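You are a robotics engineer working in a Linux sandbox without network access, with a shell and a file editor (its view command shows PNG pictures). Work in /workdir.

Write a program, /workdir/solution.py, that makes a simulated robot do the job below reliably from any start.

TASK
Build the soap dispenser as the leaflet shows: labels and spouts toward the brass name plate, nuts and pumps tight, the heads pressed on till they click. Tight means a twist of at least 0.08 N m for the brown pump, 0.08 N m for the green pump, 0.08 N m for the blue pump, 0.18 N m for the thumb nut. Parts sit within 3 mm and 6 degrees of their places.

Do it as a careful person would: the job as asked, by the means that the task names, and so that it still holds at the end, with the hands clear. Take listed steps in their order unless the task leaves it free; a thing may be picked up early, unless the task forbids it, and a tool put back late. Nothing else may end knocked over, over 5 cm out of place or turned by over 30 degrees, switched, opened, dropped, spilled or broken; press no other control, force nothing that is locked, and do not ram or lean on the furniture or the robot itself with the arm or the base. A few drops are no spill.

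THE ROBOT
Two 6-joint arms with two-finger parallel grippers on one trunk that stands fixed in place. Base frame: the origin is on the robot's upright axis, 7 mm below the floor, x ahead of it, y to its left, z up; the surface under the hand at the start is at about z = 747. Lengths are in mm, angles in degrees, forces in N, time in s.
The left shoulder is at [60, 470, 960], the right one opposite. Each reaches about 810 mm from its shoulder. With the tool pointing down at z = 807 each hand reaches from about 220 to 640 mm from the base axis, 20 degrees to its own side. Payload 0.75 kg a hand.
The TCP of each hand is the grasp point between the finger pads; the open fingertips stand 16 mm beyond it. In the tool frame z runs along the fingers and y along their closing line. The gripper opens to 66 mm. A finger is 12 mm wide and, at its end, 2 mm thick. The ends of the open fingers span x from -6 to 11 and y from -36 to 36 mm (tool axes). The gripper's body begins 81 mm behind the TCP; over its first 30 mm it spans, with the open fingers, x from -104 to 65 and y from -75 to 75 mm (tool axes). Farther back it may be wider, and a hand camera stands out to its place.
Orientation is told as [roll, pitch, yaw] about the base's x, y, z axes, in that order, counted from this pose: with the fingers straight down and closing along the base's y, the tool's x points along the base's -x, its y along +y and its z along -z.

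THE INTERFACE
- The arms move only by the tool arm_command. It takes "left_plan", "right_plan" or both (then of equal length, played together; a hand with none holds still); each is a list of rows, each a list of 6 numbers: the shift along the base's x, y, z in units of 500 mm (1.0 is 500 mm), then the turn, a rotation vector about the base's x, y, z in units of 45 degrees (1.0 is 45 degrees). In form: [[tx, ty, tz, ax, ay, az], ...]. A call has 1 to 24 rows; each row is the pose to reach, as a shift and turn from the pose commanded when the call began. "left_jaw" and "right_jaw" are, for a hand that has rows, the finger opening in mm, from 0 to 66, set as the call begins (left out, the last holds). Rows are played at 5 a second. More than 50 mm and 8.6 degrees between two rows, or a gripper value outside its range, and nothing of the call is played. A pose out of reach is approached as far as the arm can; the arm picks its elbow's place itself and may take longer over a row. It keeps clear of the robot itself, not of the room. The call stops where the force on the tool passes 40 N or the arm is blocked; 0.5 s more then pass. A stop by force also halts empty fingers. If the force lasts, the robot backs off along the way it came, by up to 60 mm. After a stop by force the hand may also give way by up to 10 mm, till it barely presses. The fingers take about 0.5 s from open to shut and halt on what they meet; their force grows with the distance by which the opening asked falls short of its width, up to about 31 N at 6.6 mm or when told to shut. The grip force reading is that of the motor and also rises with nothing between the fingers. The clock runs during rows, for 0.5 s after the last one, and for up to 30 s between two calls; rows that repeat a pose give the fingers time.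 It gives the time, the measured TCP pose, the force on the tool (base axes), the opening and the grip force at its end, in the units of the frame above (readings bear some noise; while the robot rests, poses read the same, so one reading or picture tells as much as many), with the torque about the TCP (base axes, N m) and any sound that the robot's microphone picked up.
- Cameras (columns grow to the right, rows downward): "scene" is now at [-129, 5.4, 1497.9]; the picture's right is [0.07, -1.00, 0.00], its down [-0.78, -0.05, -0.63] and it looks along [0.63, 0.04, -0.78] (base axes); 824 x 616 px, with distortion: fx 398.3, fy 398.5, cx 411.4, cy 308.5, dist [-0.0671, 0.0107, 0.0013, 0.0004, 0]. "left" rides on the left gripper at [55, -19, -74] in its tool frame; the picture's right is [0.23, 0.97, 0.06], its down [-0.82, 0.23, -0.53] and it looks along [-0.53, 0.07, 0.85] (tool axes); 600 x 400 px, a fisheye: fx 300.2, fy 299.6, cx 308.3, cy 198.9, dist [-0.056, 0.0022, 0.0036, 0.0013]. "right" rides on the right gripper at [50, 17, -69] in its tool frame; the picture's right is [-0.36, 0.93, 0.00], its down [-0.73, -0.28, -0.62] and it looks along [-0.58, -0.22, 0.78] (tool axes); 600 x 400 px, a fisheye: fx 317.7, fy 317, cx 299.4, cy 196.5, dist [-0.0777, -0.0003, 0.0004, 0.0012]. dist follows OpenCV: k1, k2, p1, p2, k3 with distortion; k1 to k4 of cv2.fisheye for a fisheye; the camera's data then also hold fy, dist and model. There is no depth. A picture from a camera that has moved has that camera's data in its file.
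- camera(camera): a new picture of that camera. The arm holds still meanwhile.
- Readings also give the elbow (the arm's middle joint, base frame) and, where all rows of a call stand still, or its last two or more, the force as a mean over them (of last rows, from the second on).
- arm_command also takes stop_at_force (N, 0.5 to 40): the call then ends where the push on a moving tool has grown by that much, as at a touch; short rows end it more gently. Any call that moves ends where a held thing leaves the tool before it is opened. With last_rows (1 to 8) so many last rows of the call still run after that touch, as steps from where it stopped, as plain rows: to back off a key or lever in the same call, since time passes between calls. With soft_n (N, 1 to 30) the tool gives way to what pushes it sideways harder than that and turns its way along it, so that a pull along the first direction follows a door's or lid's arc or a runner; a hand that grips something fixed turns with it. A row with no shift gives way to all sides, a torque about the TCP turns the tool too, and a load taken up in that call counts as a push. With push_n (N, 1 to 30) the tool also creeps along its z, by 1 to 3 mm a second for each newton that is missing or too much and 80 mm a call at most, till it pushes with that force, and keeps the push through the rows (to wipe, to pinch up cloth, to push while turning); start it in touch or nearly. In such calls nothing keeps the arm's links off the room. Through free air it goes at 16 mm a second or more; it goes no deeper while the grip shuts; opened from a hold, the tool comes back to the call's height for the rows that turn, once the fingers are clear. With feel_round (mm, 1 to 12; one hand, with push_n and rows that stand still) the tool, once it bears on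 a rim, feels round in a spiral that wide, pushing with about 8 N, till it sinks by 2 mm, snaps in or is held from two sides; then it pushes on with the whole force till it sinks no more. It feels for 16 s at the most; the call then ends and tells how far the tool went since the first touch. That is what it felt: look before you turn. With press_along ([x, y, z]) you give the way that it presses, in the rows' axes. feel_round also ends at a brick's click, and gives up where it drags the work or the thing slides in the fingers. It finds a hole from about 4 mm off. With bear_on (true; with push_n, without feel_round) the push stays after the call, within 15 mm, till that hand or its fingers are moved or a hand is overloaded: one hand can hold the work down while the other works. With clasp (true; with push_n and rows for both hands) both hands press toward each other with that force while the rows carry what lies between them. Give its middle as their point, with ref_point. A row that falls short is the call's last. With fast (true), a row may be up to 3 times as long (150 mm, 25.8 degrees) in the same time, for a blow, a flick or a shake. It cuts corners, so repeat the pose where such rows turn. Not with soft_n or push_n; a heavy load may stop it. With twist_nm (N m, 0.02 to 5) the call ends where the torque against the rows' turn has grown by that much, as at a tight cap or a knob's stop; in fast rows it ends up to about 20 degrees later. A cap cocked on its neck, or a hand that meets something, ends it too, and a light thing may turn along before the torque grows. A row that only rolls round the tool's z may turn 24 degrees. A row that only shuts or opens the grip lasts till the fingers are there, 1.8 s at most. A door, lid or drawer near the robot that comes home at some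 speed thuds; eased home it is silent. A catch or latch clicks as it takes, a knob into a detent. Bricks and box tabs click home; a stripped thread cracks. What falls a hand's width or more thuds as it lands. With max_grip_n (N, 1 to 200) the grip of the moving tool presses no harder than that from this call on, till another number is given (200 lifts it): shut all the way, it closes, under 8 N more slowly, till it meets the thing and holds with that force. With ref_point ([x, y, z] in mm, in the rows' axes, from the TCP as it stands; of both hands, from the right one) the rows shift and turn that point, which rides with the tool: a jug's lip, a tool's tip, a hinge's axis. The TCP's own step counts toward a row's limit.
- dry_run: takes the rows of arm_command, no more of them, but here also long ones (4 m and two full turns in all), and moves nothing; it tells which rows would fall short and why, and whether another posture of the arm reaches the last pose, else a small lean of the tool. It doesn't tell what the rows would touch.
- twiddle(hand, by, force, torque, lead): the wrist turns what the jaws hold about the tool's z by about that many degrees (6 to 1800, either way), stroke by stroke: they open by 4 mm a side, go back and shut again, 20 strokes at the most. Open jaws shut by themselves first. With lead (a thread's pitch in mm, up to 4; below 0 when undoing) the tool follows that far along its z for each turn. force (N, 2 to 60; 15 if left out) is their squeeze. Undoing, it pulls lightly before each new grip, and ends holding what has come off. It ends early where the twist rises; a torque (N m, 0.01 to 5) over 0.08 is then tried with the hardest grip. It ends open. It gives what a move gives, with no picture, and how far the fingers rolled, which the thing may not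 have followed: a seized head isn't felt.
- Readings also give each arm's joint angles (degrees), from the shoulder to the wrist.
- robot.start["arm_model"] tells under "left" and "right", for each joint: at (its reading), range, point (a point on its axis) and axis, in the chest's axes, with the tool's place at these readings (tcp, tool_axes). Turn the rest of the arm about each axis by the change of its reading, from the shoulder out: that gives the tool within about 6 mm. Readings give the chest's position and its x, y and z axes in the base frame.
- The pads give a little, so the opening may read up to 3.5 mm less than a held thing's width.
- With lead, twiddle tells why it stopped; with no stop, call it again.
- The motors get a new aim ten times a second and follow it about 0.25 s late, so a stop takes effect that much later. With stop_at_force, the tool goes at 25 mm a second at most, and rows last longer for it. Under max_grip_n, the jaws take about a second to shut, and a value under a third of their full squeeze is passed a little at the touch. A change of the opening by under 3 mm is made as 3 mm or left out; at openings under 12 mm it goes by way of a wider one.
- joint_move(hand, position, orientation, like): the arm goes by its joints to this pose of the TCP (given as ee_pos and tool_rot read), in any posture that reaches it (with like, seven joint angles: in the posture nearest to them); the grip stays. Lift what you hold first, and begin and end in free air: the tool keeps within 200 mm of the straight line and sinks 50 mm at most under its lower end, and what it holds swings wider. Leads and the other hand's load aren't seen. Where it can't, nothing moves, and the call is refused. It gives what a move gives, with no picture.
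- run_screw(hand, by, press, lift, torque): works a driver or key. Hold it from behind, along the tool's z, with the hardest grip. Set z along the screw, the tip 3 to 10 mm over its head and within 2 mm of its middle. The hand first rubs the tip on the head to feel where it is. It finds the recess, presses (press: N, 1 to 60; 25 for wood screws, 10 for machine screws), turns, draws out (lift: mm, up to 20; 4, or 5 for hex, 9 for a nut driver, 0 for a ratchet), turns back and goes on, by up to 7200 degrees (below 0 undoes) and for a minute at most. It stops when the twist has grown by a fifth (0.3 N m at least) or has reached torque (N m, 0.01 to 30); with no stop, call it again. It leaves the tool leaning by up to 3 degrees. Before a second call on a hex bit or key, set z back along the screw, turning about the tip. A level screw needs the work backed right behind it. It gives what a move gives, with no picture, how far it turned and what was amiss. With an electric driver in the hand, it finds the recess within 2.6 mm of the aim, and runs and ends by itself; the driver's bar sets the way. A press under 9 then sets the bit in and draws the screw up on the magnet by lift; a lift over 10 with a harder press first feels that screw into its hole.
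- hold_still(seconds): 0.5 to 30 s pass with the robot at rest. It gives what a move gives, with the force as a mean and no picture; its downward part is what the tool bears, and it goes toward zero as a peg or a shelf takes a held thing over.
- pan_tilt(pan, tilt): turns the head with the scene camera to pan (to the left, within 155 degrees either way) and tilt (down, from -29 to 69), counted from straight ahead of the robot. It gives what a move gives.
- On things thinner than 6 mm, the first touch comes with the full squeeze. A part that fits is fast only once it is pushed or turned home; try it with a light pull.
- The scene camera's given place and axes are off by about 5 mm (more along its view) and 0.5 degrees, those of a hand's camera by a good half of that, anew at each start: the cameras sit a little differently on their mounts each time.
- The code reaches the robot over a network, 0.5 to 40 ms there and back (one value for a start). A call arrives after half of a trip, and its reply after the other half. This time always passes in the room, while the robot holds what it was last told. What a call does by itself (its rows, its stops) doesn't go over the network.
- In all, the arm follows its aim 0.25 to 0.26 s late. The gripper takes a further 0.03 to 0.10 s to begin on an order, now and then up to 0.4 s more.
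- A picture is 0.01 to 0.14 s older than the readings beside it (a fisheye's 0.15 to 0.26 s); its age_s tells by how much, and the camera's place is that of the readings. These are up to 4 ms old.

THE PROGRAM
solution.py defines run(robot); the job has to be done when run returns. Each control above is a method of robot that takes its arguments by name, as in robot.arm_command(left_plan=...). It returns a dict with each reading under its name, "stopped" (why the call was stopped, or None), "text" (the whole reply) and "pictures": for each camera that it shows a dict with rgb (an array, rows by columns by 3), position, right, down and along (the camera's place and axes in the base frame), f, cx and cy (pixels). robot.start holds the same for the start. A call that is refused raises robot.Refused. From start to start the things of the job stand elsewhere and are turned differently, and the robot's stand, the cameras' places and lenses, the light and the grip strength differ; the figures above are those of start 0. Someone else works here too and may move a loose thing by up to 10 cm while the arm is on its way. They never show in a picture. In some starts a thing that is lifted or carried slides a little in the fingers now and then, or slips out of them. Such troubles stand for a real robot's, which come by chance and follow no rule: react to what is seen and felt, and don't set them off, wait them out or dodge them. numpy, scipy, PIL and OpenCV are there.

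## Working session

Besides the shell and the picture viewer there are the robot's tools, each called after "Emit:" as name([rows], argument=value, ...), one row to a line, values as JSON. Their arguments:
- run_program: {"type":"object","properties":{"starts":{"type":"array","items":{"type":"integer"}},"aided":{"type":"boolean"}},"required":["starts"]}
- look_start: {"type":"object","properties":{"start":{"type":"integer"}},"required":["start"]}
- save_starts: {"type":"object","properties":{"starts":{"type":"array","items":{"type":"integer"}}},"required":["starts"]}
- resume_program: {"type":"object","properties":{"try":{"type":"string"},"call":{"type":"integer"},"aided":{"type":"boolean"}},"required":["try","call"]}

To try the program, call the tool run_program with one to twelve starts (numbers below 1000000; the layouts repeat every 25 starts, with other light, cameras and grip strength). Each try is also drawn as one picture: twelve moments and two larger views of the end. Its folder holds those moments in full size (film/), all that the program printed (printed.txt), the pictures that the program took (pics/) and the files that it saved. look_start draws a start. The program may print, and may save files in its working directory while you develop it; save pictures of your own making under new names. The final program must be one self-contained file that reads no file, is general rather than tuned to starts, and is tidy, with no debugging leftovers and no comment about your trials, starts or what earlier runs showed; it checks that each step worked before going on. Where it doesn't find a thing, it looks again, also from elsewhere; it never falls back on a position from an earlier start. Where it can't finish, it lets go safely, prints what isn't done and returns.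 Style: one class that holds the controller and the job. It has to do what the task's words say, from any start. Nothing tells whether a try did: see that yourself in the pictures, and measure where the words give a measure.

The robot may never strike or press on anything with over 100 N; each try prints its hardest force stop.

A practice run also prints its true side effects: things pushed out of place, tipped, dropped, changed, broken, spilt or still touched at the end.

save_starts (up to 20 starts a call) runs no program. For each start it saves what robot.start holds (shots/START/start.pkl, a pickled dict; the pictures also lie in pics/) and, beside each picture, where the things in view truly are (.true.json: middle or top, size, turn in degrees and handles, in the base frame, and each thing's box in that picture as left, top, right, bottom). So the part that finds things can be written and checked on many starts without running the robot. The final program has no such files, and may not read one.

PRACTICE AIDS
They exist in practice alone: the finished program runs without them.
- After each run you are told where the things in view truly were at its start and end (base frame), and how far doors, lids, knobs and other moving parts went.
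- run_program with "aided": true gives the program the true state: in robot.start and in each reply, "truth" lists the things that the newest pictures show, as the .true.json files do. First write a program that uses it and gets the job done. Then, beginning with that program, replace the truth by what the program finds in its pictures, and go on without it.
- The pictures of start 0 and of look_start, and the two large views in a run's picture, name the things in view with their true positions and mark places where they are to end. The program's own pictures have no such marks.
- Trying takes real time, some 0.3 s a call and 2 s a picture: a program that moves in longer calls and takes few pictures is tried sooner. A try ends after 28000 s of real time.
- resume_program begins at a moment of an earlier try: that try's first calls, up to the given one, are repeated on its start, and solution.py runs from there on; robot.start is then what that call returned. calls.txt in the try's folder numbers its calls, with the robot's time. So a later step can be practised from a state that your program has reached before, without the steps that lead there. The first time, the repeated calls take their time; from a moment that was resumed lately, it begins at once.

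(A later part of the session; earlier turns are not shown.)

```bash
cd /workdir && ls && wc -l src/*.py dev/*.py ex/*.py && cat build.sh mk.sh show.sh
```

```text
__pycache__
build.sh
cams.py
crop.py
dev
ex
main.py
mk.sh
mont.py
pics
runs
shots
show.sh
solution.py
src
start0
tab.py
v
   159 src/10_geometry.py
   204 src/20_shapes.py
   321 src/30_vision.py
    57 src/40_hand.py
   132 src/50_state.py
   173 src/55_seeing.py
   153 src/60_moving.py
    80 src/65_finding.py
   141 src/70_handling.py
    61 dev/ba.py
    55 dev/ba_g.py
    12 dev/col.py
    33 dev/col2.py
     4 dev/ed.py
    54 dev/ff.py
    48 dev/fit.py
    27 dev/fr.py
    79 dev/geo.py
    38 dev/kin.py
    26 dev/kin2.py
    61 dev/models.py
    14 dev/plot.py
    51 dev/rob.py
    11 dev/t1.py
    12 dev/t10.py
    11 dev/t11.py
     3 dev/t12.py
     5 dev/t13.py
    14 dev/t14.py
    17 dev/t15.py
    17 dev/t15b.py
    33 dev/t16.py
    10 dev/t17.py
    10 dev/t18.py
    15 dev/t2.py
    19 dev/t3.py
    23 dev/t4.py
     8 dev/t5.py
    20 dev/t6.py
     9 dev/t7.py
    19 dev/t8.py
     6 dev/t9.py
    92 dev/util.py
    81 dev/wrap.py
    52 ex/common.py
    27 ex/e1.py
    11 ex/e2.py
    13 ex/e3.py
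    16 ex/e4.py
    20 ex/e5.py
    22 ex/e6.py
    10 ex/e7.py
    24 ex/e8.py
     7 ex/survey.py
  2620 total
#!/bin/bash
cd /workdir && cat src/[0-9]*.py > main.py
#!/bin/bash
# mk.sh experiment.py [checkpoint.pkl]
cd /workdir && ./build.sh && { sed '/^def run(robot):/,$d' main.py; cat dev/wrap.py; echo "RESUME = '$2'"; cat ex/common.py $1; } > solution.py && python -m py_compile solution.py
[ -n "$2" ] && python -c "import pickle;print('call',pickle.load(open('$2','rb'))[0])"
true
#!/bin/bash
# show.sh [pattern-to-drop] : last run's print without look lines
f=$(ls -dt /workdir/runs/*/ | head -1)dev.txt; echo $f; grep -vE "^\[[0-9]+\] (left|right|scene) |${1:-@@@}" $f
```

```bash
cd /workdir && cat src/0*.py src/10_geometry.py src/20_shapes.py
```

```text
"""Builds the soap dispenser: bottles, lock bar, thumb nuts, pumps and heads.

The parts are found by colour and fitted by their edges. One Kalman filter holds their poses
together with the errors of the arms and cameras, and every picture refines it. Each part is
looked at before it is gripped, in the hand, and in its place.

Lengths are in mm and angles in degrees. A pose is a 4x4 matrix, a step is a shift and a
rotation vector. Most helpers also take stacks of them.
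"""
from functools import reduce
from types import SimpleNamespace as Record

import cv2
import numpy as np
from scipy.spatial.transform import Rotation

X, Y, Z = np.eye(3)
ROOM = np.eye(4)
DOWN = np.diag([-1.0, 1.0, -1.0, 1.0])


# Geometry

def length(vector):
    return np.linalg.norm(vector, axis=-1)


def unit(vector):
    return vector / np.maximum(length(vector), 1e-9)[..., None]


def shift(position):
    pose = np.tile(np.eye(4), np.shape(position)[:-1] + (1, 1))
    pose[..., :3, 3] = position
    return pose


def turn(axis, angle=1.0):
    vector = np.radians(axis * np.asarray(angle, float)[..., None])
    size = length(vector)[..., None, None]
    skew = np.cross(np.eye(3), unit(vector)[..., None, :])
    pose = shift(0 * vector)
    pose[..., :3, :3] += np.sin(size) * skew + (1 - np.cos(size)) * skew @ skew
    return pose


def invert(pose):
    return np.linalg.inv(pose)


def carry(pose, points):
    """Points of the pose's own frame, in the frame that holds the pose."""
    points = np.asarray(points, float)
    origin = pose[..., :3, 3] if points.ndim == 1 else pose[..., None, :3, 3]
    return points @ np.swapaxes(pose[..., :3, :3], -1, -2) + origin


def nudge(pose, step):
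    step = np.asarray(step, float)
    moved = turn(step[..., 3:]) @ pose
    moved[..., :3, 3] = pose[..., :3, 3] + step[..., :3]
    return moved


def gap(goal, pose):
    """The step that nudges the pose to the goal."""
    rotation = Rotation.from_matrix(goal[:3, :3] @ pose[:3, :3].T)
    return np.r_[goal[:3, 3] - pose[:3, 3], rotation.as_rotvec(degrees=True)]


def leverage(parent, pose, pivot):
    """Turns a step of a pose within its parent into a step about a pivot in the room."""
    axes = parent[:3, :3]
    matrix = np.kron(np.eye(2), axes)
    matrix[:3, 3:] = np.radians(np.cross(axes.T, pivot - carry(parent, pose[:3, 3]))).T
    return matrix


def heading(vector):
    return np.degrees(np.arctan2(vector[..., 1], vector[..., 0]))


def slant(vector):
    """Angle between a unit vector and straight up."""
    return np.degrees(np.arccos(np.clip(vector[..., 2], -1, 1)))


def grid(*axes):
    return np.stack(np.meshgrid(*axes, indexing="ij"), -1).reshape(-1, len(axes)).astype(float)


# Arm kinematics, in the shoulder's frame. The joints are waist, shoulder, elbow, forearm roll,
# wrist bend and wrist roll; with all of them at zero the arm points straight up.

UPPER_ARM, FOREARM, HAND = 305.9, 300.0, 199.7
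LOWEST = np.array([-120, -50, 17, -165, 16, -165])
HIGHEST = np.array([120, 78, 148, 165, 119, 165])
GIVE = np.array([0.3, 0.2, 0.2, 1.5, 1, 3])  # degrees for a newton metre


def forward(joints):
    """Elbow, wrist centre and tool pose."""
    waist, shoulder, elbow, roll, bend, spin = np.moveaxis(joints, -1, 0)
    upper = turn(Z, waist) @ turn(Y, shoulder) @ shift(Z * UPPER_ARM)
    fore = upper @ turn(Y, elbow) @ shift(Z * FOREARM)
    tool = fore @ turn(Z, roll) @ turn(Y, bend) @ turn(Z, spin) @ shift(Z * HAND)
    return upper[..., :3, 3], fore[..., :3, 3], tool


def inverse(tool):
    """Joints for a tool pose, with the elbow up and the wrist bent forward."""
    wrist = carry(tool, -Z * HAND)
    span = length(wrist)
    cosine = (span ** 2 - UPPER_ARM ** 2 - FOREARM ** 2) / (2 * UPPER_ARM * FOREARM)
    elbow = np.arccos(np.clip(cosine, -1, 1))
    inner = np.arctan2(FOREARM * np.sin(elbow), UPPER_ARM + FOREARM * np.cos(elbow))
    waist, elbow = heading(wrist), np.degrees(elbow)
    shoulder = slant(unit(wrist)) - np.degrees(inner)
    hand = turn(Y, -shoulder - elbow) @ turn(Z, -waist) @ tool
    along, back = hand[..., :3, 2], hand[..., 2, :3] * (-1, 1, 1)
    return np.stack([waist, shoulder, elbow, heading(along), slant(along), heading(back)], -1)


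def jacobian(joints):
    """The tool's step for a degree of each joint."""
    poses = forward(joints + 0.01 * np.eye(7, 6))[2]
    return np.array([gap(pose, poses[6]) for pose in poses[:6]]).T / 0.01


def headroom(joints):
    """How far the joints are from their limits; negative beyond them."""
    return np.minimum(joints - LOWEST, HIGHEST - joints).min(-1)


def through(corners):
    """A path through these postures, in steps that each fit into one row."""
    path = [corners[0]]
    for start, end in zip(corners, corners[1:]):
        poses = forward(np.linspace(start, end, 5))[2]
        steps = np.array([gap(*pair) for pair in zip(poses[1:], poses)]).reshape(4, 2, 3)
        count = int(np.ceil(4 * np.max(length(steps) / (38, 6.5))))
        path += list(np.linspace(start, end, count + 1)[1:])
    return np.array(path + [corners[-1]])


def friction(joints):
    """Half the dead band of each joint's drive, and the lead that makes up for its sag."""
    elbow, wrist, tool = forward(joints)
    spans = np.array([elbow, wrist - elbow, tool[:3, 3] - wrist]) @ turn(Z, joints[0])[:3, 0]
    upper, lower = np.array([[18.6, 11.25, 3.5], [0, 11.25, 3.5]]) @ spans / 1000
    band = np.array([0.14, 0.05 + 0.11 * abs(upper), 0.22, 0.15, 0.15, 0.06])
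    return band, np.array([0, -0.14 * upper, -0.2 * lower, 0, 0, 0])


def commanded(joints, lag):
    """The pose that has to be commanded for the joints to trail it by this lag."""
    return forward(joints + lag + friction(joints)[1])[2]


# Shapes. A shape has edge samples for fitting, skin samples for colour, and convex solids
# (rows of planes, negative inside) for hiding and for collisions.

SILHOUETTE, CREASE, OPENING, FLANK = range(4)
TABLE, LABEL, PALE, SLATE, BLACK, BRASS, WOOD, BROWN, GREEN, BLUE = range(10)
MARKS = (LABEL, BRASS)
SIDES = 12


def shape(edges=(), skin=(), solids=()):
    return Record(edges=np.vstack([np.zeros((0, 15)), *edges]),
                  skin=np.vstack([np.zeros((0, 8)), *skin]),
                  solids=np.reshape(solids, (-1, SIDES + 2, 4)))


def join(*parts):
    return shape([part.edges for part in parts], [part.skin for part in parts],
                 np.concatenate([part.solids for part in parts]))


def moved(body, pose):
    edges, skin, rotation = body.edges.copy(), body.skin.copy(), pose[:3, :3].T
    edges[:, :12] = (edges[:, :12].reshape(-1, 3) @ rotation).reshape(-1, 12)
    skin[:, :6] = (skin[:, :6].reshape(-1, 3) @ rotation).reshape(-1, 6)
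    edges[:, :3] += pose[:3, 3]
    skin[:, :3] += pose[:3, 3]
    return shape([edges], [skin], placed(body.solids, pose))


def placed(solids, pose, grow=0.0):
    return solids @ invert(pose) - (0, 0, 0, grow)


def thinned(body, count):
    """The same shape with about that many samples of each sort."""
    def pick(samples):
        golden = np.arange(len(samples)) * 0.618034 % 1
        return samples[golden * len(samples) < count]
    return shape([pick(body.edges)], [pick(body.skin)], body.solids)


def rows(points, *columns):
    return np.hstack([points] + [np.ones((len(points), 1)) * np.reshape(column, (-1, width))
                                 for column, width in columns])


def spread(start, end, spacing):
    """Evenly spread values or points between two ends, and their true spacing."""
    start, end = np.asarray(start, float), np.asarray(end, float)
    size = np.linalg.norm(end - start)
    count = max(2, round(size / spacing))
    return np.linspace(start, end, 2 * count + 1)[1::2], size / count


def edge(start, end, face, other, radius=0, kind=CREASE):
    """A straight edge between two faces. A rounded one is given by its axis."""
    along = np.subtract(end, start)
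    points, spacing = spread(start, end, 1.5 + length(along) / 40)
    return shape([rows(points, (unit(along), 3), (face, 3), (other, 3),
                       ((radius, kind, spacing), 3))])


def circle(count):
    return turn(Z, spread(0, 360, 360 / count)[0])[:, :3, 0]


def rim(centre, radius, up=1, rounding=0, kind=SILHOUETTE):
    outward = circle(int(8 + 2 * radius))
    points = centre + outward * (radius - rounding) - Z * up * rounding
    return shape([rows(points, (np.cross(Z, outward), 3), (Z * up, 3), (outward, 3),
                       ((rounding, kind, 2 * np.pi * radius / len(points)), 3))])


def solid(normals, points):
    planes = np.c_[normals, -np.sum(np.multiply(normals, points), -1)]
    return shape(solids=np.resize(planes, (SIDES + 2, 4)))


def block(low, high, paint, rounding=0, kind=CREASE):
    ends = np.array([low, high], float)
    core = ends + [[rounding], [-rounding]]
    parts = [solid(np.r_[-np.eye(3), np.eye(3)],
                   np.repeat(ends + [[0.3 * rounding], [-0.3 * rounding]], 3, 0))]
    for axis in range(3):
        one, two = (axis + 1) % 3, (axis + 2) % 3
        for near, far in grid((0, 1), (0, 1)).astype(int):
            line = core.copy()
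            line[:, one], line[:, two] = core[near, one], core[far, two]
            parts.append(edge(*line, np.eye(3)[one] * (2 * near - 1),
                              np.eye(3)[two] * (2 * far - 1), rounding, kind))
        for side in (0, 1):
            ticks = [spread(*span, 3 + np.ptp(span) / 22)[0] for span in ends.T]
            ticks[axis] = [ends[side, axis]]
            points = grid(*ticks)
            area = np.ptp(ends[:, one]) * np.ptp(ends[:, two]) / len(points)
            parts.append(shape(skin=[rows(points, (np.eye(3)[axis] * (2 * side - 1), 3),
                                          ((area, paint), 2))]))
    return join(*parts)


def rod(x, low, high, radius, paint, rounding=0, kind=SILHOUETTE):
    """An upright cylinder on the x axis."""
    foot, top, outward = np.array([x, 0, low]), np.array([x, 0, high]), circle(SIDES)
    levels, spacing = spread(foot, top, 3 + (high - low) / 22)
    wall = (levels[:, None] + outward * radius).reshape(-1, 3)
    cap = np.vstack([outward * radius * 0.4, outward * radius * 0.8])
    skin = [rows(wall, (np.tile(outward, (len(levels), 1)), 3),
                 ((2 * np.pi * radius * spacing / SIDES, paint), 2))]
    skin += [rows(centre + cap, (Z * up, 3), ((np.pi * radius ** 2 / len(cap), paint), 2))
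             for centre, up in ((foot, -1), (top, 1))]
    inset = 0.97 * radius - 0.3 * rounding
    return join(shape(skin=skin),
                solid(np.r_[outward, [-Z, Z]],
                      np.r_[foot + outward * inset, [foot, top - 0.3 * rounding * Z]]),
                *[edge(foot, top - Z * rounding, X, Y, side * radius, FLANK) for side in (-1, 1)],
                rim(top, radius, 1, rounding, kind), rim(foot, radius, -1))


def repaint(body, low, high, paint):
    points = body.skin[:, :3]
    body.skin[np.all((points >= low) & (points <= high), -1), 7] = paint
    return body


def bare(body):
    return shape(skin=[body.skin], solids=body.solids)


def finger(side):
    """A wedge on its root, counted from its half of the opening."""
    tip = np.array([[-1.4, 0, 16], [8.6, 0, 16], [8.6, 1.7, 16], [-1.4, 1.7, 16]]) * (1, side, 1)
    root = np.c_[[-16.4, 16.9, 16.9, -16.4], side * np.repeat([4.14, 20.2], 2), [-26] * 4]
    faces = side * unit(np.cross(np.roll(tip, -1, 0) - tip, tip - root))
    low, high = sorted([side * 8, side * 33])
    parts = [solid(np.r_[faces, [Z, -Z]], np.r_[tip, [tip[0], root[0]]]),
             bare(block((-18, low, -75), (28, high, -27), BLACK))]
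    for k, share in enumerate((1.6, 0.85, 0.85, 0.85)):
        end = tip[k] + (root[k] - tip[k]) * share
        parts += [edge(tip[k], end, faces[k - 1], faces[k], kind=SILHOUETTE),
                  edge(tip[k], tip[(k + 1) % 4], faces[k], Z, kind=SILHOUETTE)]
    return join(*parts)


def make_base():
    body = block((-135, -39, 0), (135, 39, 35.5), SLATE)
    parts = [repaint(body, (-40, -40, 9), (40, -38, 26), BRASS)]
    for x in POCKETS:
        repaint(body, (x - 25, -25, 35), (x + 25, 25, 36), BLACK)
        for across, along in ((X, Y), (-X, Y), (Y, X), (-Y, X)):
            middle = X * x + Z * 35.5 + across * 25
            parts.append(edge(middle - along * 25, middle + along * 25, Z, -across, kind=OPENING))
    for x in POSTS:
        parts += [rod(x, 35.5, 107.5, 6.9, PALE), bare(rod(x, 107.5, 122, 3, PALE))]
    return join(*parts)


def make_bottle(paint):
    body = block((-23.1, -23.1, 0), (23.1, 23.1, 92.7), paint, 3, SILHOUETTE)
    return join(repaint(body, (-17, -24, 33), (17, -23, 82), LABEL),
                rod(0, 97, 122, 10.5, paint), rim(Z * 122, 8.4, kind=OPENING))


def make_bar():
    body = block((-132, -20, 0), (132, 20, 6), PALE, kind=SILHOUETTE)
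    for x in POCKETS:
        body.skin = body.skin[length(body.skin[:, :2] - (x, 0)) > 14]
    return join(body, *[rim((x, 0, 6), 12.7, kind=OPENING) for x in POCKETS],
                *[rim((x, 0, 6), 3.9, kind=OPENING) for x in POSTS])


def make_pump(paint):
    return join(rod(0, 0, 18, 16.1, paint, 1.7), rod(0, 18, 25, 7.5, paint),
                rod(0, 25, 35.5, 3.2, PALE, 1), rod(0, -14, 0, 5.6, PALE),
                rod(0, -97.5, -19, 2, PALE))


def make_head(paint):
    return join(rod(0, 0, 20, 12.2, paint, 2.1),
                block((-4, -35.8, 12.1), (4, -11.5, 19.1), paint, 1.5, SILHOUETTE))


def make_nut():
    return rod(0, 0, 16, 13.1, BRASS, 3.5)


def make_stand():
    parts = [block((-95, -24, 102.2), (95, 24, 110), WOOD)]
    for x in (-89, 89):
        parts += [block((x - 5.7, -24, 11), (x + 5.7, 24, 102.2), WOOD),
                  block((x - 14, -45, 0), (x + 14, 45, 11.3), WOOD)]
    return join(*parts, *[rim((x, 0, 110), 8.3, kind=OPENING) for x in (-60, 0, 60)])


def make_leaflet():
    board = moved(block((-210, 0, 0), (210, 2, 303), LABEL, kind=SILHOUETTE), turn(X, -29.2))
    return join(board, shape(solids=block((-205, 140, 0), (205, 190, 230), LABEL).solids))


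POCKETS, POSTS = (-62, 0, 62), (-116, 116)
FINGERS = {side: finger(side) for side in (-1, 1)}


TABLE_TOP = solid([Z], [-1.5 * Z]).solids
BAR_REST = block((-95, -55, -14), (95, 55, -5), WOOD).solidscat: 'src/0*.py': No such file or directory
```

```bash
cd /workdir && cat src/30_vision.py src/40_hand.py
```

```text
# Pictures

AREA = np.array([[180, -760], [950, 680]])


def camera_pose(picture):
    left, _, right = np.linalg.svd(np.c_[picture["right"], picture["down"], picture["along"]])
    pose = shift(picture["position"])
    pose[:3, :3] = left @ right
    return pose


def make_view(picture):
    return Record(image=cv2.GaussianBlur(picture["rgb"].astype(np.float32), (0, 0), 0.7),
                  focal=np.array([picture["f"], picture["fy"]]),
                  centre=np.array([picture["cx"], picture["cy"]]),
                  lens=np.array(picture["dist"], float), fisheye=picture["model"] == "fisheye",
                  pose=camera_pose(picture))


def project(view, points):
    local, k = carry(invert(view.pose), points), view.lens
    if view.fisheye:
        radius = np.maximum(length(local[..., :2]), 1e-9)
        angle = np.arctan2(radius, local[..., 2])
        bent = angle * np.polyval([*k[::-1], 1], np.minimum(angle ** 2, 2))
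        return local[..., :2] * (bent / radius)[..., None] * view.focal + view.centre
    flat = local[..., :2] / np.maximum(local[..., 2:], 1)
    square = np.minimum(np.sum(flat ** 2, -1, keepdims=True), 2.5)
    bent = flat * (np.polyval([k[4], k[1], k[0], 1], square) + 2 * flat @ k[[[3], [2]]])
    return (bent + square * k[[3, 2]]) * view.focal + view.centre


def rays(view, pixels):
    matrix = np.r_[np.c_[np.diag(view.focal), view.centre], [Z]]
    undistort = cv2.fisheye.undistortPoints if view.fisheye else cv2.undistortPoints
    flat = undistort(np.reshape(pixels, (-1, 1, 2)).astype(float), matrix, view.lens)[:, 0]
    return unit(np.c_[flat, np.ones(len(flat))]) @ view.pose[:3, :3].T


def inside(view, pixels):
    size = np.array(view.image.shape[1::-1])
    good = np.all((pixels > 3) & (pixels < size - 4), -1)
    return good & (length(pixels - size / 2) < 0.48 * size[0]) if view.fisheye else good


def sample(image, pixels):
    if not pixels.size:
        return np.zeros(pixels.shape[:-1] + image.shape[2:])
    where = pixels.reshape(-1, pixels.shape[-2], 2).astype(np.float32)
    values = cv2.remap(image, where, None, cv2.INTER_LINEAR)
    return values.reshape(pixels.shape[:-1] + image.shape[2:])


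def cells(view, pixels):
    """Row and column of each pixel; those outside fall on the picture's blank border."""
    height, width = view.image.shape[:2]
    whole = np.clip(pixels + 0.5, 0, (width - 1, height - 1)).astype(int)
    return whole[..., 1], whole[..., 0]


def hidden(solids, eye, points):
    """Which points a solid hides from the eye."""
    planes = solids.reshape(-1, 4).astype(np.float32)
    start = (planes[:, :3] @ eye + planes[:, 3]).astype(np.float32)
    end = points.astype(np.float32) @ planes[:, :3].T + planes[:, 3]
    crossing = start / np.where(start == end, 1e-9, start - end)
    enter = np.where(start > 0, np.where(end > 0, 2, crossing), 0)
    leave = np.where((start <= 0) & (end > 0), crossing, 1)
    size = (len(points), len(solids), SIDES + 2)
    return np.any(enter.reshape(size).max(-1) < leave.reshape(size).min(-1), -1)


def sight(view, solids, points, normals):
    """How well the view shows each point of a surface, from 0 to 1."""
    ray = view.pose[:3, 3] - points
    quality = np.clip(2 * np.sum(unit(ray) * normals, -1) - 0.4, 0, 1)
    quality *= np.minimum(view.focal[0] / length(ray), 1) * inside(view, project(view, points))
    quality[quality > 0] *= ~hidden(solids, view.pose[:3, 3], points[quality > 0])
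    return quality


def outline(edges, eye):
    """Where the edge samples lie as seen from the eye, and which of them show."""
    point, along, face, other = np.split(edges[:, :12], 4, 1)
    radius, kind = edges[:, 12], edges[:, 13]
    ray = unit(eye - point)
    one, two = np.sum(face * ray, -1), np.sum(other * ray, -1)
    outward = unit(np.cross(along, ray))
    sign = np.where(kind == FLANK, 1, np.sign(np.sum((face + other) * outward, -1)))
    shows = np.select([kind == SILHOUETTE, kind == CREASE, kind == OPENING],
                      [one * two < 0, np.maximum(one, two) > 0, one > 0.08], True)
    return point + outward * (sign * radius)[..., None], shows


def visible(view, body, pose, screens):
    """The samples of a body that show in the picture, past the solids in front of it."""
    eye = carry(invert(pose), view.pose[:3, 3])
    solids = np.r_[placed(body.solids, pose, -0.6), screens]

    def clear(points, shows):
        points = carry(pose, points)
        shows &= inside(view, project(view, points))
        shows[shows] = ~hidden(solids, view.pose[:3, 3], points[shows])
        return shows

    return shape([body.edges[clear(*outline(body.edges, eye))]],
                 [body.skin[clear(body.skin[:, :3], footprint(body.skin, eye) > 0)]])


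def footprint(skin, eye):
    """The solid angle of each skin sample. Glancing faces mirror the room and count less."""
    ray = eye - skin[:, :3]
    facing = np.sum(unit(ray) * skin[:, 3:6], -1)
    return skin[:, 6] * np.maximum(facing - 0.25, 0) / np.sum(ray ** 2, -1)


def trace(view, edges, pose):
    """Edge samples in the room and in the picture, with their normals and weights there."""
    points = carry(pose, outline(edges, carry(invert(pose), view.pose[:3, 3]))[0])
    pixels = project(view, points)
    along = project(view, points + edges[:, 3:6] @ pose[:3, :3].T * 0.1) - pixels
    weight = np.minimum(length(along) * edges[:, 14] * 10 / 4, 1)
    return points, pixels, unit(along[:, ::-1] * (-1, 1)), weight


def match(view, pixels, normals, reach):
    """How far the picture's edges lie along the normals, and how sure each one is."""
    offsets = np.arange(-np.ceil(2.5 * reach) - 2, np.ceil(2.5 * reach) + 2.1, 0.5)
    colours = sample(view.image, pixels[:, None] + normals[:, None] * offsets[:, None])
    slope = length(colours[:, 2:] - colours[:, :-2])
    before, middle, after = slope[:, :-2], slope[:, 1:-1], slope[:, 2:]
    fine = 0.25 * (before - after) / np.minimum(before - 2 * middle + after, -1e-6)
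    places = offsets[2:-2] + np.clip(fine, -0.5, 0.5)
    votes = ((middle > before) & (middle >= after)) * (middle ** 2 / (middle ** 2 + 50)) ** 2
    votes = votes * np.sqrt(middle / 20) * np.exp(-0.5 * (places / reach) ** 2)
    total = votes.sum(-1)
    return np.sum(votes * places, -1) / (total + 1e-9), total / (total + 0.15)


def slopes(view, points, pixels, normals, pivot):
    """How far each edge moves along its normal for a step of its body about the pivot."""
    moved = project(view, points + 0.1 * np.eye(3)[:, None]) - pixels
    gradient = np.sum(moved * normals, -1).T * 10
    return np.c_[gradient, np.radians(np.cross(points - pivot, gradient))]


# Colour. A tint is the log of red over green, of blue over green and of the brightness, all
# against the table's, which takes out the light and the camera's cast. Each paint has a mean
# tint, a tolerance, and the paints that it can't be told from.

PAINTS = {
    TABLE: ((0, 0, -0.15), (0.025, 0.03, 0.25), [LABEL]),
    LABEL: ((-0.01, 0.06, -0.05), (0.04, 0.07, 0.2), [TABLE, PALE]),
    PALE: ((-0.035, 0.11, 0), (0.04, 0.07, 0.25), [LABEL]),
    SLATE: ((-0.08, 0.18, -0.85), (0.05, 0.08, 0.3), []),
    BLACK: ((-0.04, 0.14, -1.8), (0.06, 0.1, 0.35), [SLATE]),
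    BRASS: ((0.14, -0.47, -0.55), (0.05, 0.13, 0.3), []),
    WOOD: ((0.19, -0.2, -0.65), (0.06, 0.09, 0.35), [BROWN]),
    BROWN: ((0.37, -0.27, -0.85), (0.11, 0.16, 0.35), [WOOD]),
    GREEN: ((-0.29, -0.15, -0.7), (0.11, 0.09, 0.35), []),
    BLUE: ((-0.34, 0.43, -0.7), (0.13, 0.12, 0.35), []),
}


def tints(colours):
    return np.log(colours + 4) @ np.float32([[1, 0, 1 / 3], [-1, -1, 1 / 3], [0, 1, 1 / 3]])


def appraise(view, table_tint):
    """Maps the evidence for each paint (-1 to 1) and for edges, by their doubled angle."""
    height, width = view.image.shape[:2]
    valid = inside(view, grid(range(height), range(width))[:, ::-1]).reshape(height, width)
    tint = np.moveaxis(tints(view.image) - np.float32(table_tint), -1, 0).copy()
    distance = np.array([np.sqrt(sum(((channel - centre) / tolerance) ** 2
                                     for channel, centre, tolerance in zip(tint, *paint[:2])))
                         for paint in PAINTS.values()])
    view.paints = np.empty_like(distance)
    for paint, (_, _, akin) in PAINTS.items():
        rivals = [other for other in PAINTS if other != paint and other not in akin]
        nearest = np.minimum(distance[rivals].min(0), 5)
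        view.paints[paint] = np.clip(nearest - distance[paint], -1, 1) * valid
    glare = valid & (tint[2] > -0.35) & (distance[TABLE] > 2.5)
    view.paints[SLATE:] = np.maximum(view.paints[SLATE:], np.where(glare, 0.15, -1))
    across, down = cv2.Sobel(view.image, -1, 1, 0) / 8, cv2.Sobel(view.image, -1, 0, 1) / 8
    power = np.sum(across ** 2 + down ** 2, -1) + 40
    grain = np.dstack([np.sum(down ** 2 - across ** 2, -1), -2 * np.sum(across * down, -1)])
    grain *= (valid / power)[..., None]
    view.grain = 0.6 * (cv2.GaussianBlur(grain, (0, 0), 0.8) + cv2.GaussianBlur(grain, (0, 0), 3))


def likeness(view, body, paint, poses):
    """How well the picture suits the body at each pose: in colour, border and edges."""
    points, shows = outline(body.edges, carry(invert(poses), view.pose[:3, 3])[..., None, :])
    pixels = project(view, carry(poses, points))
    along = project(view, carry(poses, points + body.edges[:, 3:6])) - pixels
    span, (u, v) = shows * length(along) * body.edges[:, 14], np.moveaxis(unit(along), -1, 0)
    grain = view.grain[cells(view, pixels)]
    edges = grain[..., 0] * (u * u - v * v) + grain[..., 1] * 2 * u * v
    one, other = (view.paints[paint][cells(view, pixels + np.stack([-v, u], -1) * side)]
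                  for side in (-2.5, 2.5))
    return (0.3 * colouring(view, body, poses)
            + np.sum(span * (0.5 * edges + 0.1 * abs(one - other)), -1) / (span.sum(-1) + 1e-9))


def colouring(view, body, poses, paint=None):
    """The mean evidence for the skin's own paints, or for another one."""
    area = footprint(body.skin, carry(invert(poses), view.pose[:3, 3])[..., None, :])
    where = cells(view, project(view, carry(poses, body.skin[:, :3])))
    evidence = view.paints[(paint or body.skin[:, 7].astype(int), *where)]
    return np.sum(area * evidence, -1) / (area.sum(-1) + 1e-12)


def climb(score, poses, jitter, random):
    """Improves the best of the poses by random steps, which the jitter matrix shapes."""
    scores = score(poses)
    for count, scale in zip((24, 16, 10, 6, 4, 3, 2, 2, 1), np.geomspace(1, 0.08, 9)):
        poses = poses[np.argsort(-scores)[:count]]
        steps = random.normal(0, scale, (len(poses), 12 + 80 // count, 6)) @ jitter
        steps[:, 0] = 0
        trials = nudge(poses[:, None], steps)
        scores = score(trials)
        poses, scores = trials[np.arange(len(poses)), scores.argmax(1)], scores.max(1)
    return poses[0]


def edge_pull(view, edges, pose, reach):
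    """What the edges tell about a step of their body, allowing for the model's own errors."""
    points, pixels, normals, weight = trace(view, edges, pose)
    offsets, sure = match(view, pixels, normals, reach)
    rates = slopes(view, points, pixels, normals, pose[:3, 3])
    weighted = rates.T * weight * sure / (0.6 * reach) ** 2
    ray = points.mean(0) - view.pose[:3, 3]
    size = 2 * length(points - points.mean(0)).mean() + 1
    errors = np.diag(np.repeat([0.1 + length(ray) / 1000, 10 / size], 3) ** 2)
    errors[:3, :3] += np.outer(ray, ray) * (0.5 * length(ray) / view.focal[0] / size) ** 2
    lever = leverage(ROOM, shift(points.mean(0)), pose[:3, 3])
    damping = np.linalg.inv(np.eye(6) + weighted @ rates @ lever @ errors @ lever.T)
    return damping @ weighted @ rates, damping @ weighted @ offsets


def fit_edges(view, body, pose, expected, doubt, screens):
    """Draws a pose onto the picture's edges, held loosely to the expected one."""
    part = visible(view, body, pose, screens)
    if trace(view, part.edges, pose)[3].sum() > 5:
        for reach in (2.5, 2, 1.5, 1.2, 1, 1, 1):
            weights, force = edge_pull(view, part.edges, pose, reach)
            pose = nudge(pose, np.linalg.solve(np.eye(6) + doubt @ weights,
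                                               doubt @ force + gap(expected, pose)))
        part = visible(view, body, pose, screens)
    return Record(pose=pose, part=part, fit=agreement(view, part, pose),
                  share=share(view, part, body, pose))


def agreement(view, body, pose):
    """Near 1 where the visible samples find both their colour and their edges."""
    _, pixels, normals, weight = trace(view, body.edges, pose)
    if weight.sum() < 5:
        return 0
    across = np.c_[normals[:, 1] ** 2 - normals[:, 0] ** 2, -2 * normals.prod(-1)]
    aligned = np.sum(unit(view.grain[cells(view, pixels)]) * across, -1) > 0.5
    edges = np.average(match(view, pixels, normals, 0.8)[1] * aligned, weights=weight)
    return edges * np.clip(0.6 + colouring(view, body, pose), 0, 1)


def share(view, part, whole, pose):
    """How much of the side that faces the camera is in sight."""
    eye = carry(invert(pose), view.pose[:3, 3])
    return footprint(part.skin, eye).sum() / footprint(whole.skin, eye).sum()


def marking(view, body, paint, pose, screens):
    """Pixels that speak for the label or name plate at this pose; negative if against it.

    The mark is told by its paint, or by how its hue differs from the face around it.
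    """
    face = shape(skin=[body.skin[body.skin[:, 4] == -1]], solids=body.solids)
    face = visible(view, face, pose, screens).skin
    mark, around = face[np.isin(face[:, 7], MARKS)], face[face[:, 7] == paint]
    if min(len(mark), len(around)) < 6:
        return 0
    hues = [np.median(tints(sample(view.image, project(view, carry(pose, part[:, :3])))), 0)[:2]
            for part in (mark, around)]
    expected = np.subtract(PAINTS[int(mark[0, 7])][0], PAINTS[paint][0])[:2]
    contrast = (hues[0] - hues[1]) @ expected / (expected @ expected)
    area = footprint(mark, carry(invert(pose), view.pose[:3, 3])).sum() * view.focal.prod()
    return area * np.clip(4 * contrast - 1.2, colouring(view, shape(skin=[mark]), pose), 1)


def blank(view, bodies):
    """A copy of the view without the colour that these bodies account for."""
    mask = np.zeros(view.image.shape[:2], np.uint8)
    for body, pose, paint in bodies:
        skin = body.skin[body.skin[:, 7] == paint]
        points = carry(pose, skin[:, :3])
        radii = 1.5 + 0.7 * np.sqrt(skin[:, 6]) * view.focal[0] / length(points - view.pose[:3, 3])
        for pixel, radius in zip(project(view, points).clip(-99, 9999).round(), radii):
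            cv2.circle(mask, pixel.astype(int), int(radius), 1, -1)
    return Record(**{**vars(view), "paints": np.where(mask, np.minimum(view.paints, 0),
                                                      view.paints)})


def in_area(points):
    return np.all((points[..., :2] > AREA[0]) & (points[..., :2] < AREA[1]), -1)


def guesses(view, thing, rests, yaws, screens, random):
    """Resting poses that each put some of the thing's paint on a pixel of that paint."""
    mask = view.paints[thing.paint] > 0.5
    if mask.sum() < 12:
        return np.zeros((0, 4, 4))
    _, blobs, stats, _ = cv2.connectedComponentsWithStats(mask.astype(np.uint8))
    odds = np.maximum(stats[blobs[mask], cv2.CC_STAT_AREA], 100) ** -0.3
    ray = rays(view, random.choice(np.argwhere(mask)[:, ::-1], 12000, p=odds / odds.sum()))
    poses = turn(Z, random.uniform(*yaws, len(ray))) @ random.choice(rests, len(ray))
    spots = random.choice(thing.shape.skin[thing.shape.skin[:, 7] == thing.paint, :3], len(ray))
    spots, eye = carry(poses, spots[:, None])[:, 0], view.pose[:3, 3]
    hits = eye + ray * ((spots - eye)[:, 2] / np.minimum(ray[:, 2], -1e-3))[:, None]
    fine = np.flatnonzero(in_area(hits))[:3000]
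    fine = fine[~hidden(screens, eye, hits[fine])][:1500]
    return shift(hits[fine] - spots[fine]) @ poses[fine]


# The hand as balls (centre and radius) for collisions, and the ways to grip each part

FINGER_BALLS = np.array([(x, 1.2 + 0.27 * depth, 16 - depth, 1.9 + 0.19 * depth)
                         for depth in (2, 6, 11, 18, 26, 36)
                         for x in (-2 - 0.15 * depth, 3, 8.5)]
                        + [(x, 19, z, 16) for x in (-12, 14) for z in (-40, -60)])
PALM_BALLS = np.array([(x, y, -88, 21) for x in (-15, 6) for y in range(-66, 67, 22)]
                      + [(52, y, -80, 22) for y in (-18, 0, 18)]
                      + [(x, y, -114, 31) for x in (-55, -98) for y in (-9, 9)]
                      + [(0, 0, z, 46) for z in (-130, -165, -200)])
TILTS, ROUND = range(-135, 136, 15), range(0, 360, 15)


def hand_balls(opening):
    balls = FINGER_BALLS + (0, opening / 2, 0, 0)
    return np.r_[balls, balls * (1, -1, 1, 1), PALM_BALLS]


def hull(thing, pose):
    """Balls on the edges of a thing at this pose."""
    points = carry(pose, thinned(thing.shape, 60).edges[:, :3])
    return np.c_[points, np.full(len(points), 3)]


def clearance(solids, points):
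    """The distance of each point from the nearest solid."""
    flat = np.c_[points.reshape(-1, 3), np.ones(points.size // 3)].T.astype(np.float32)
    planes = np.swapaxes(solids, 0, 1).astype(np.float32)
    return reduce(np.maximum, (side @ flat for side in planes)).min(0).reshape(points.shape[:-1])


def strain(joints):
    """How awkward a posture is; endless beyond the joints' limits."""
    nearness = np.exp(np.minimum(np.maximum(LOWEST - joints, joints - HIGHEST), 0) / 7)
    cost = nearness.sum(-1) + (joints[..., 3] / 100) ** 2 + (joints[..., 5] / 400) ** 2
    return np.where(headroom(joints) < 0, np.inf, cost)


def grips(heights, width, yaws, tilts, final=False):
    """Tool poses that pinch a part on its axis. Only final grips are used to mount it."""
    return [Record(pose=shift(Z * height) @ turn(Z, yaw) @ turn(Y, tilt) @ DOWN
                   @ shift((0 if final and not tilt else -3.5, 0, -11)),
                   width=width, jaw=min(width + 16, 66), final=final, cost=rank / 4)
            for rank, height in enumerate(heights) for yaw in yaws for tilt in tilts]


GRIPS = dict(
    bottle=grips([77], 46, (0, 180), (-12, 0, 12), True) + grips([77], 46, ROUND[::6], TILTS)
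    + grips([110], 21, ROUND, TILTS[5:-5]),
    bar=grips([2.5, 6], 40, (0, 180), (-15, 0, 15), True) + grips([6], 40, (0, 180), TILTS[6:-6]),
    nut=grips([8], 26, ROUND, [0], True) + grips([8, 11], 26, ROUND, TILTS),
    pump=grips([9], 32, (0, 180), (-70, -60, -50, -40, 40, 50, 60, 70), True)
    + grips([9], 32, (0, 180), TILTS),
    head=grips([9], 24, (90, 270), [0], True)
    + grips([10, 13], 24, [*ROUND[3:10], *ROUND[15:22]], TILTS))
```

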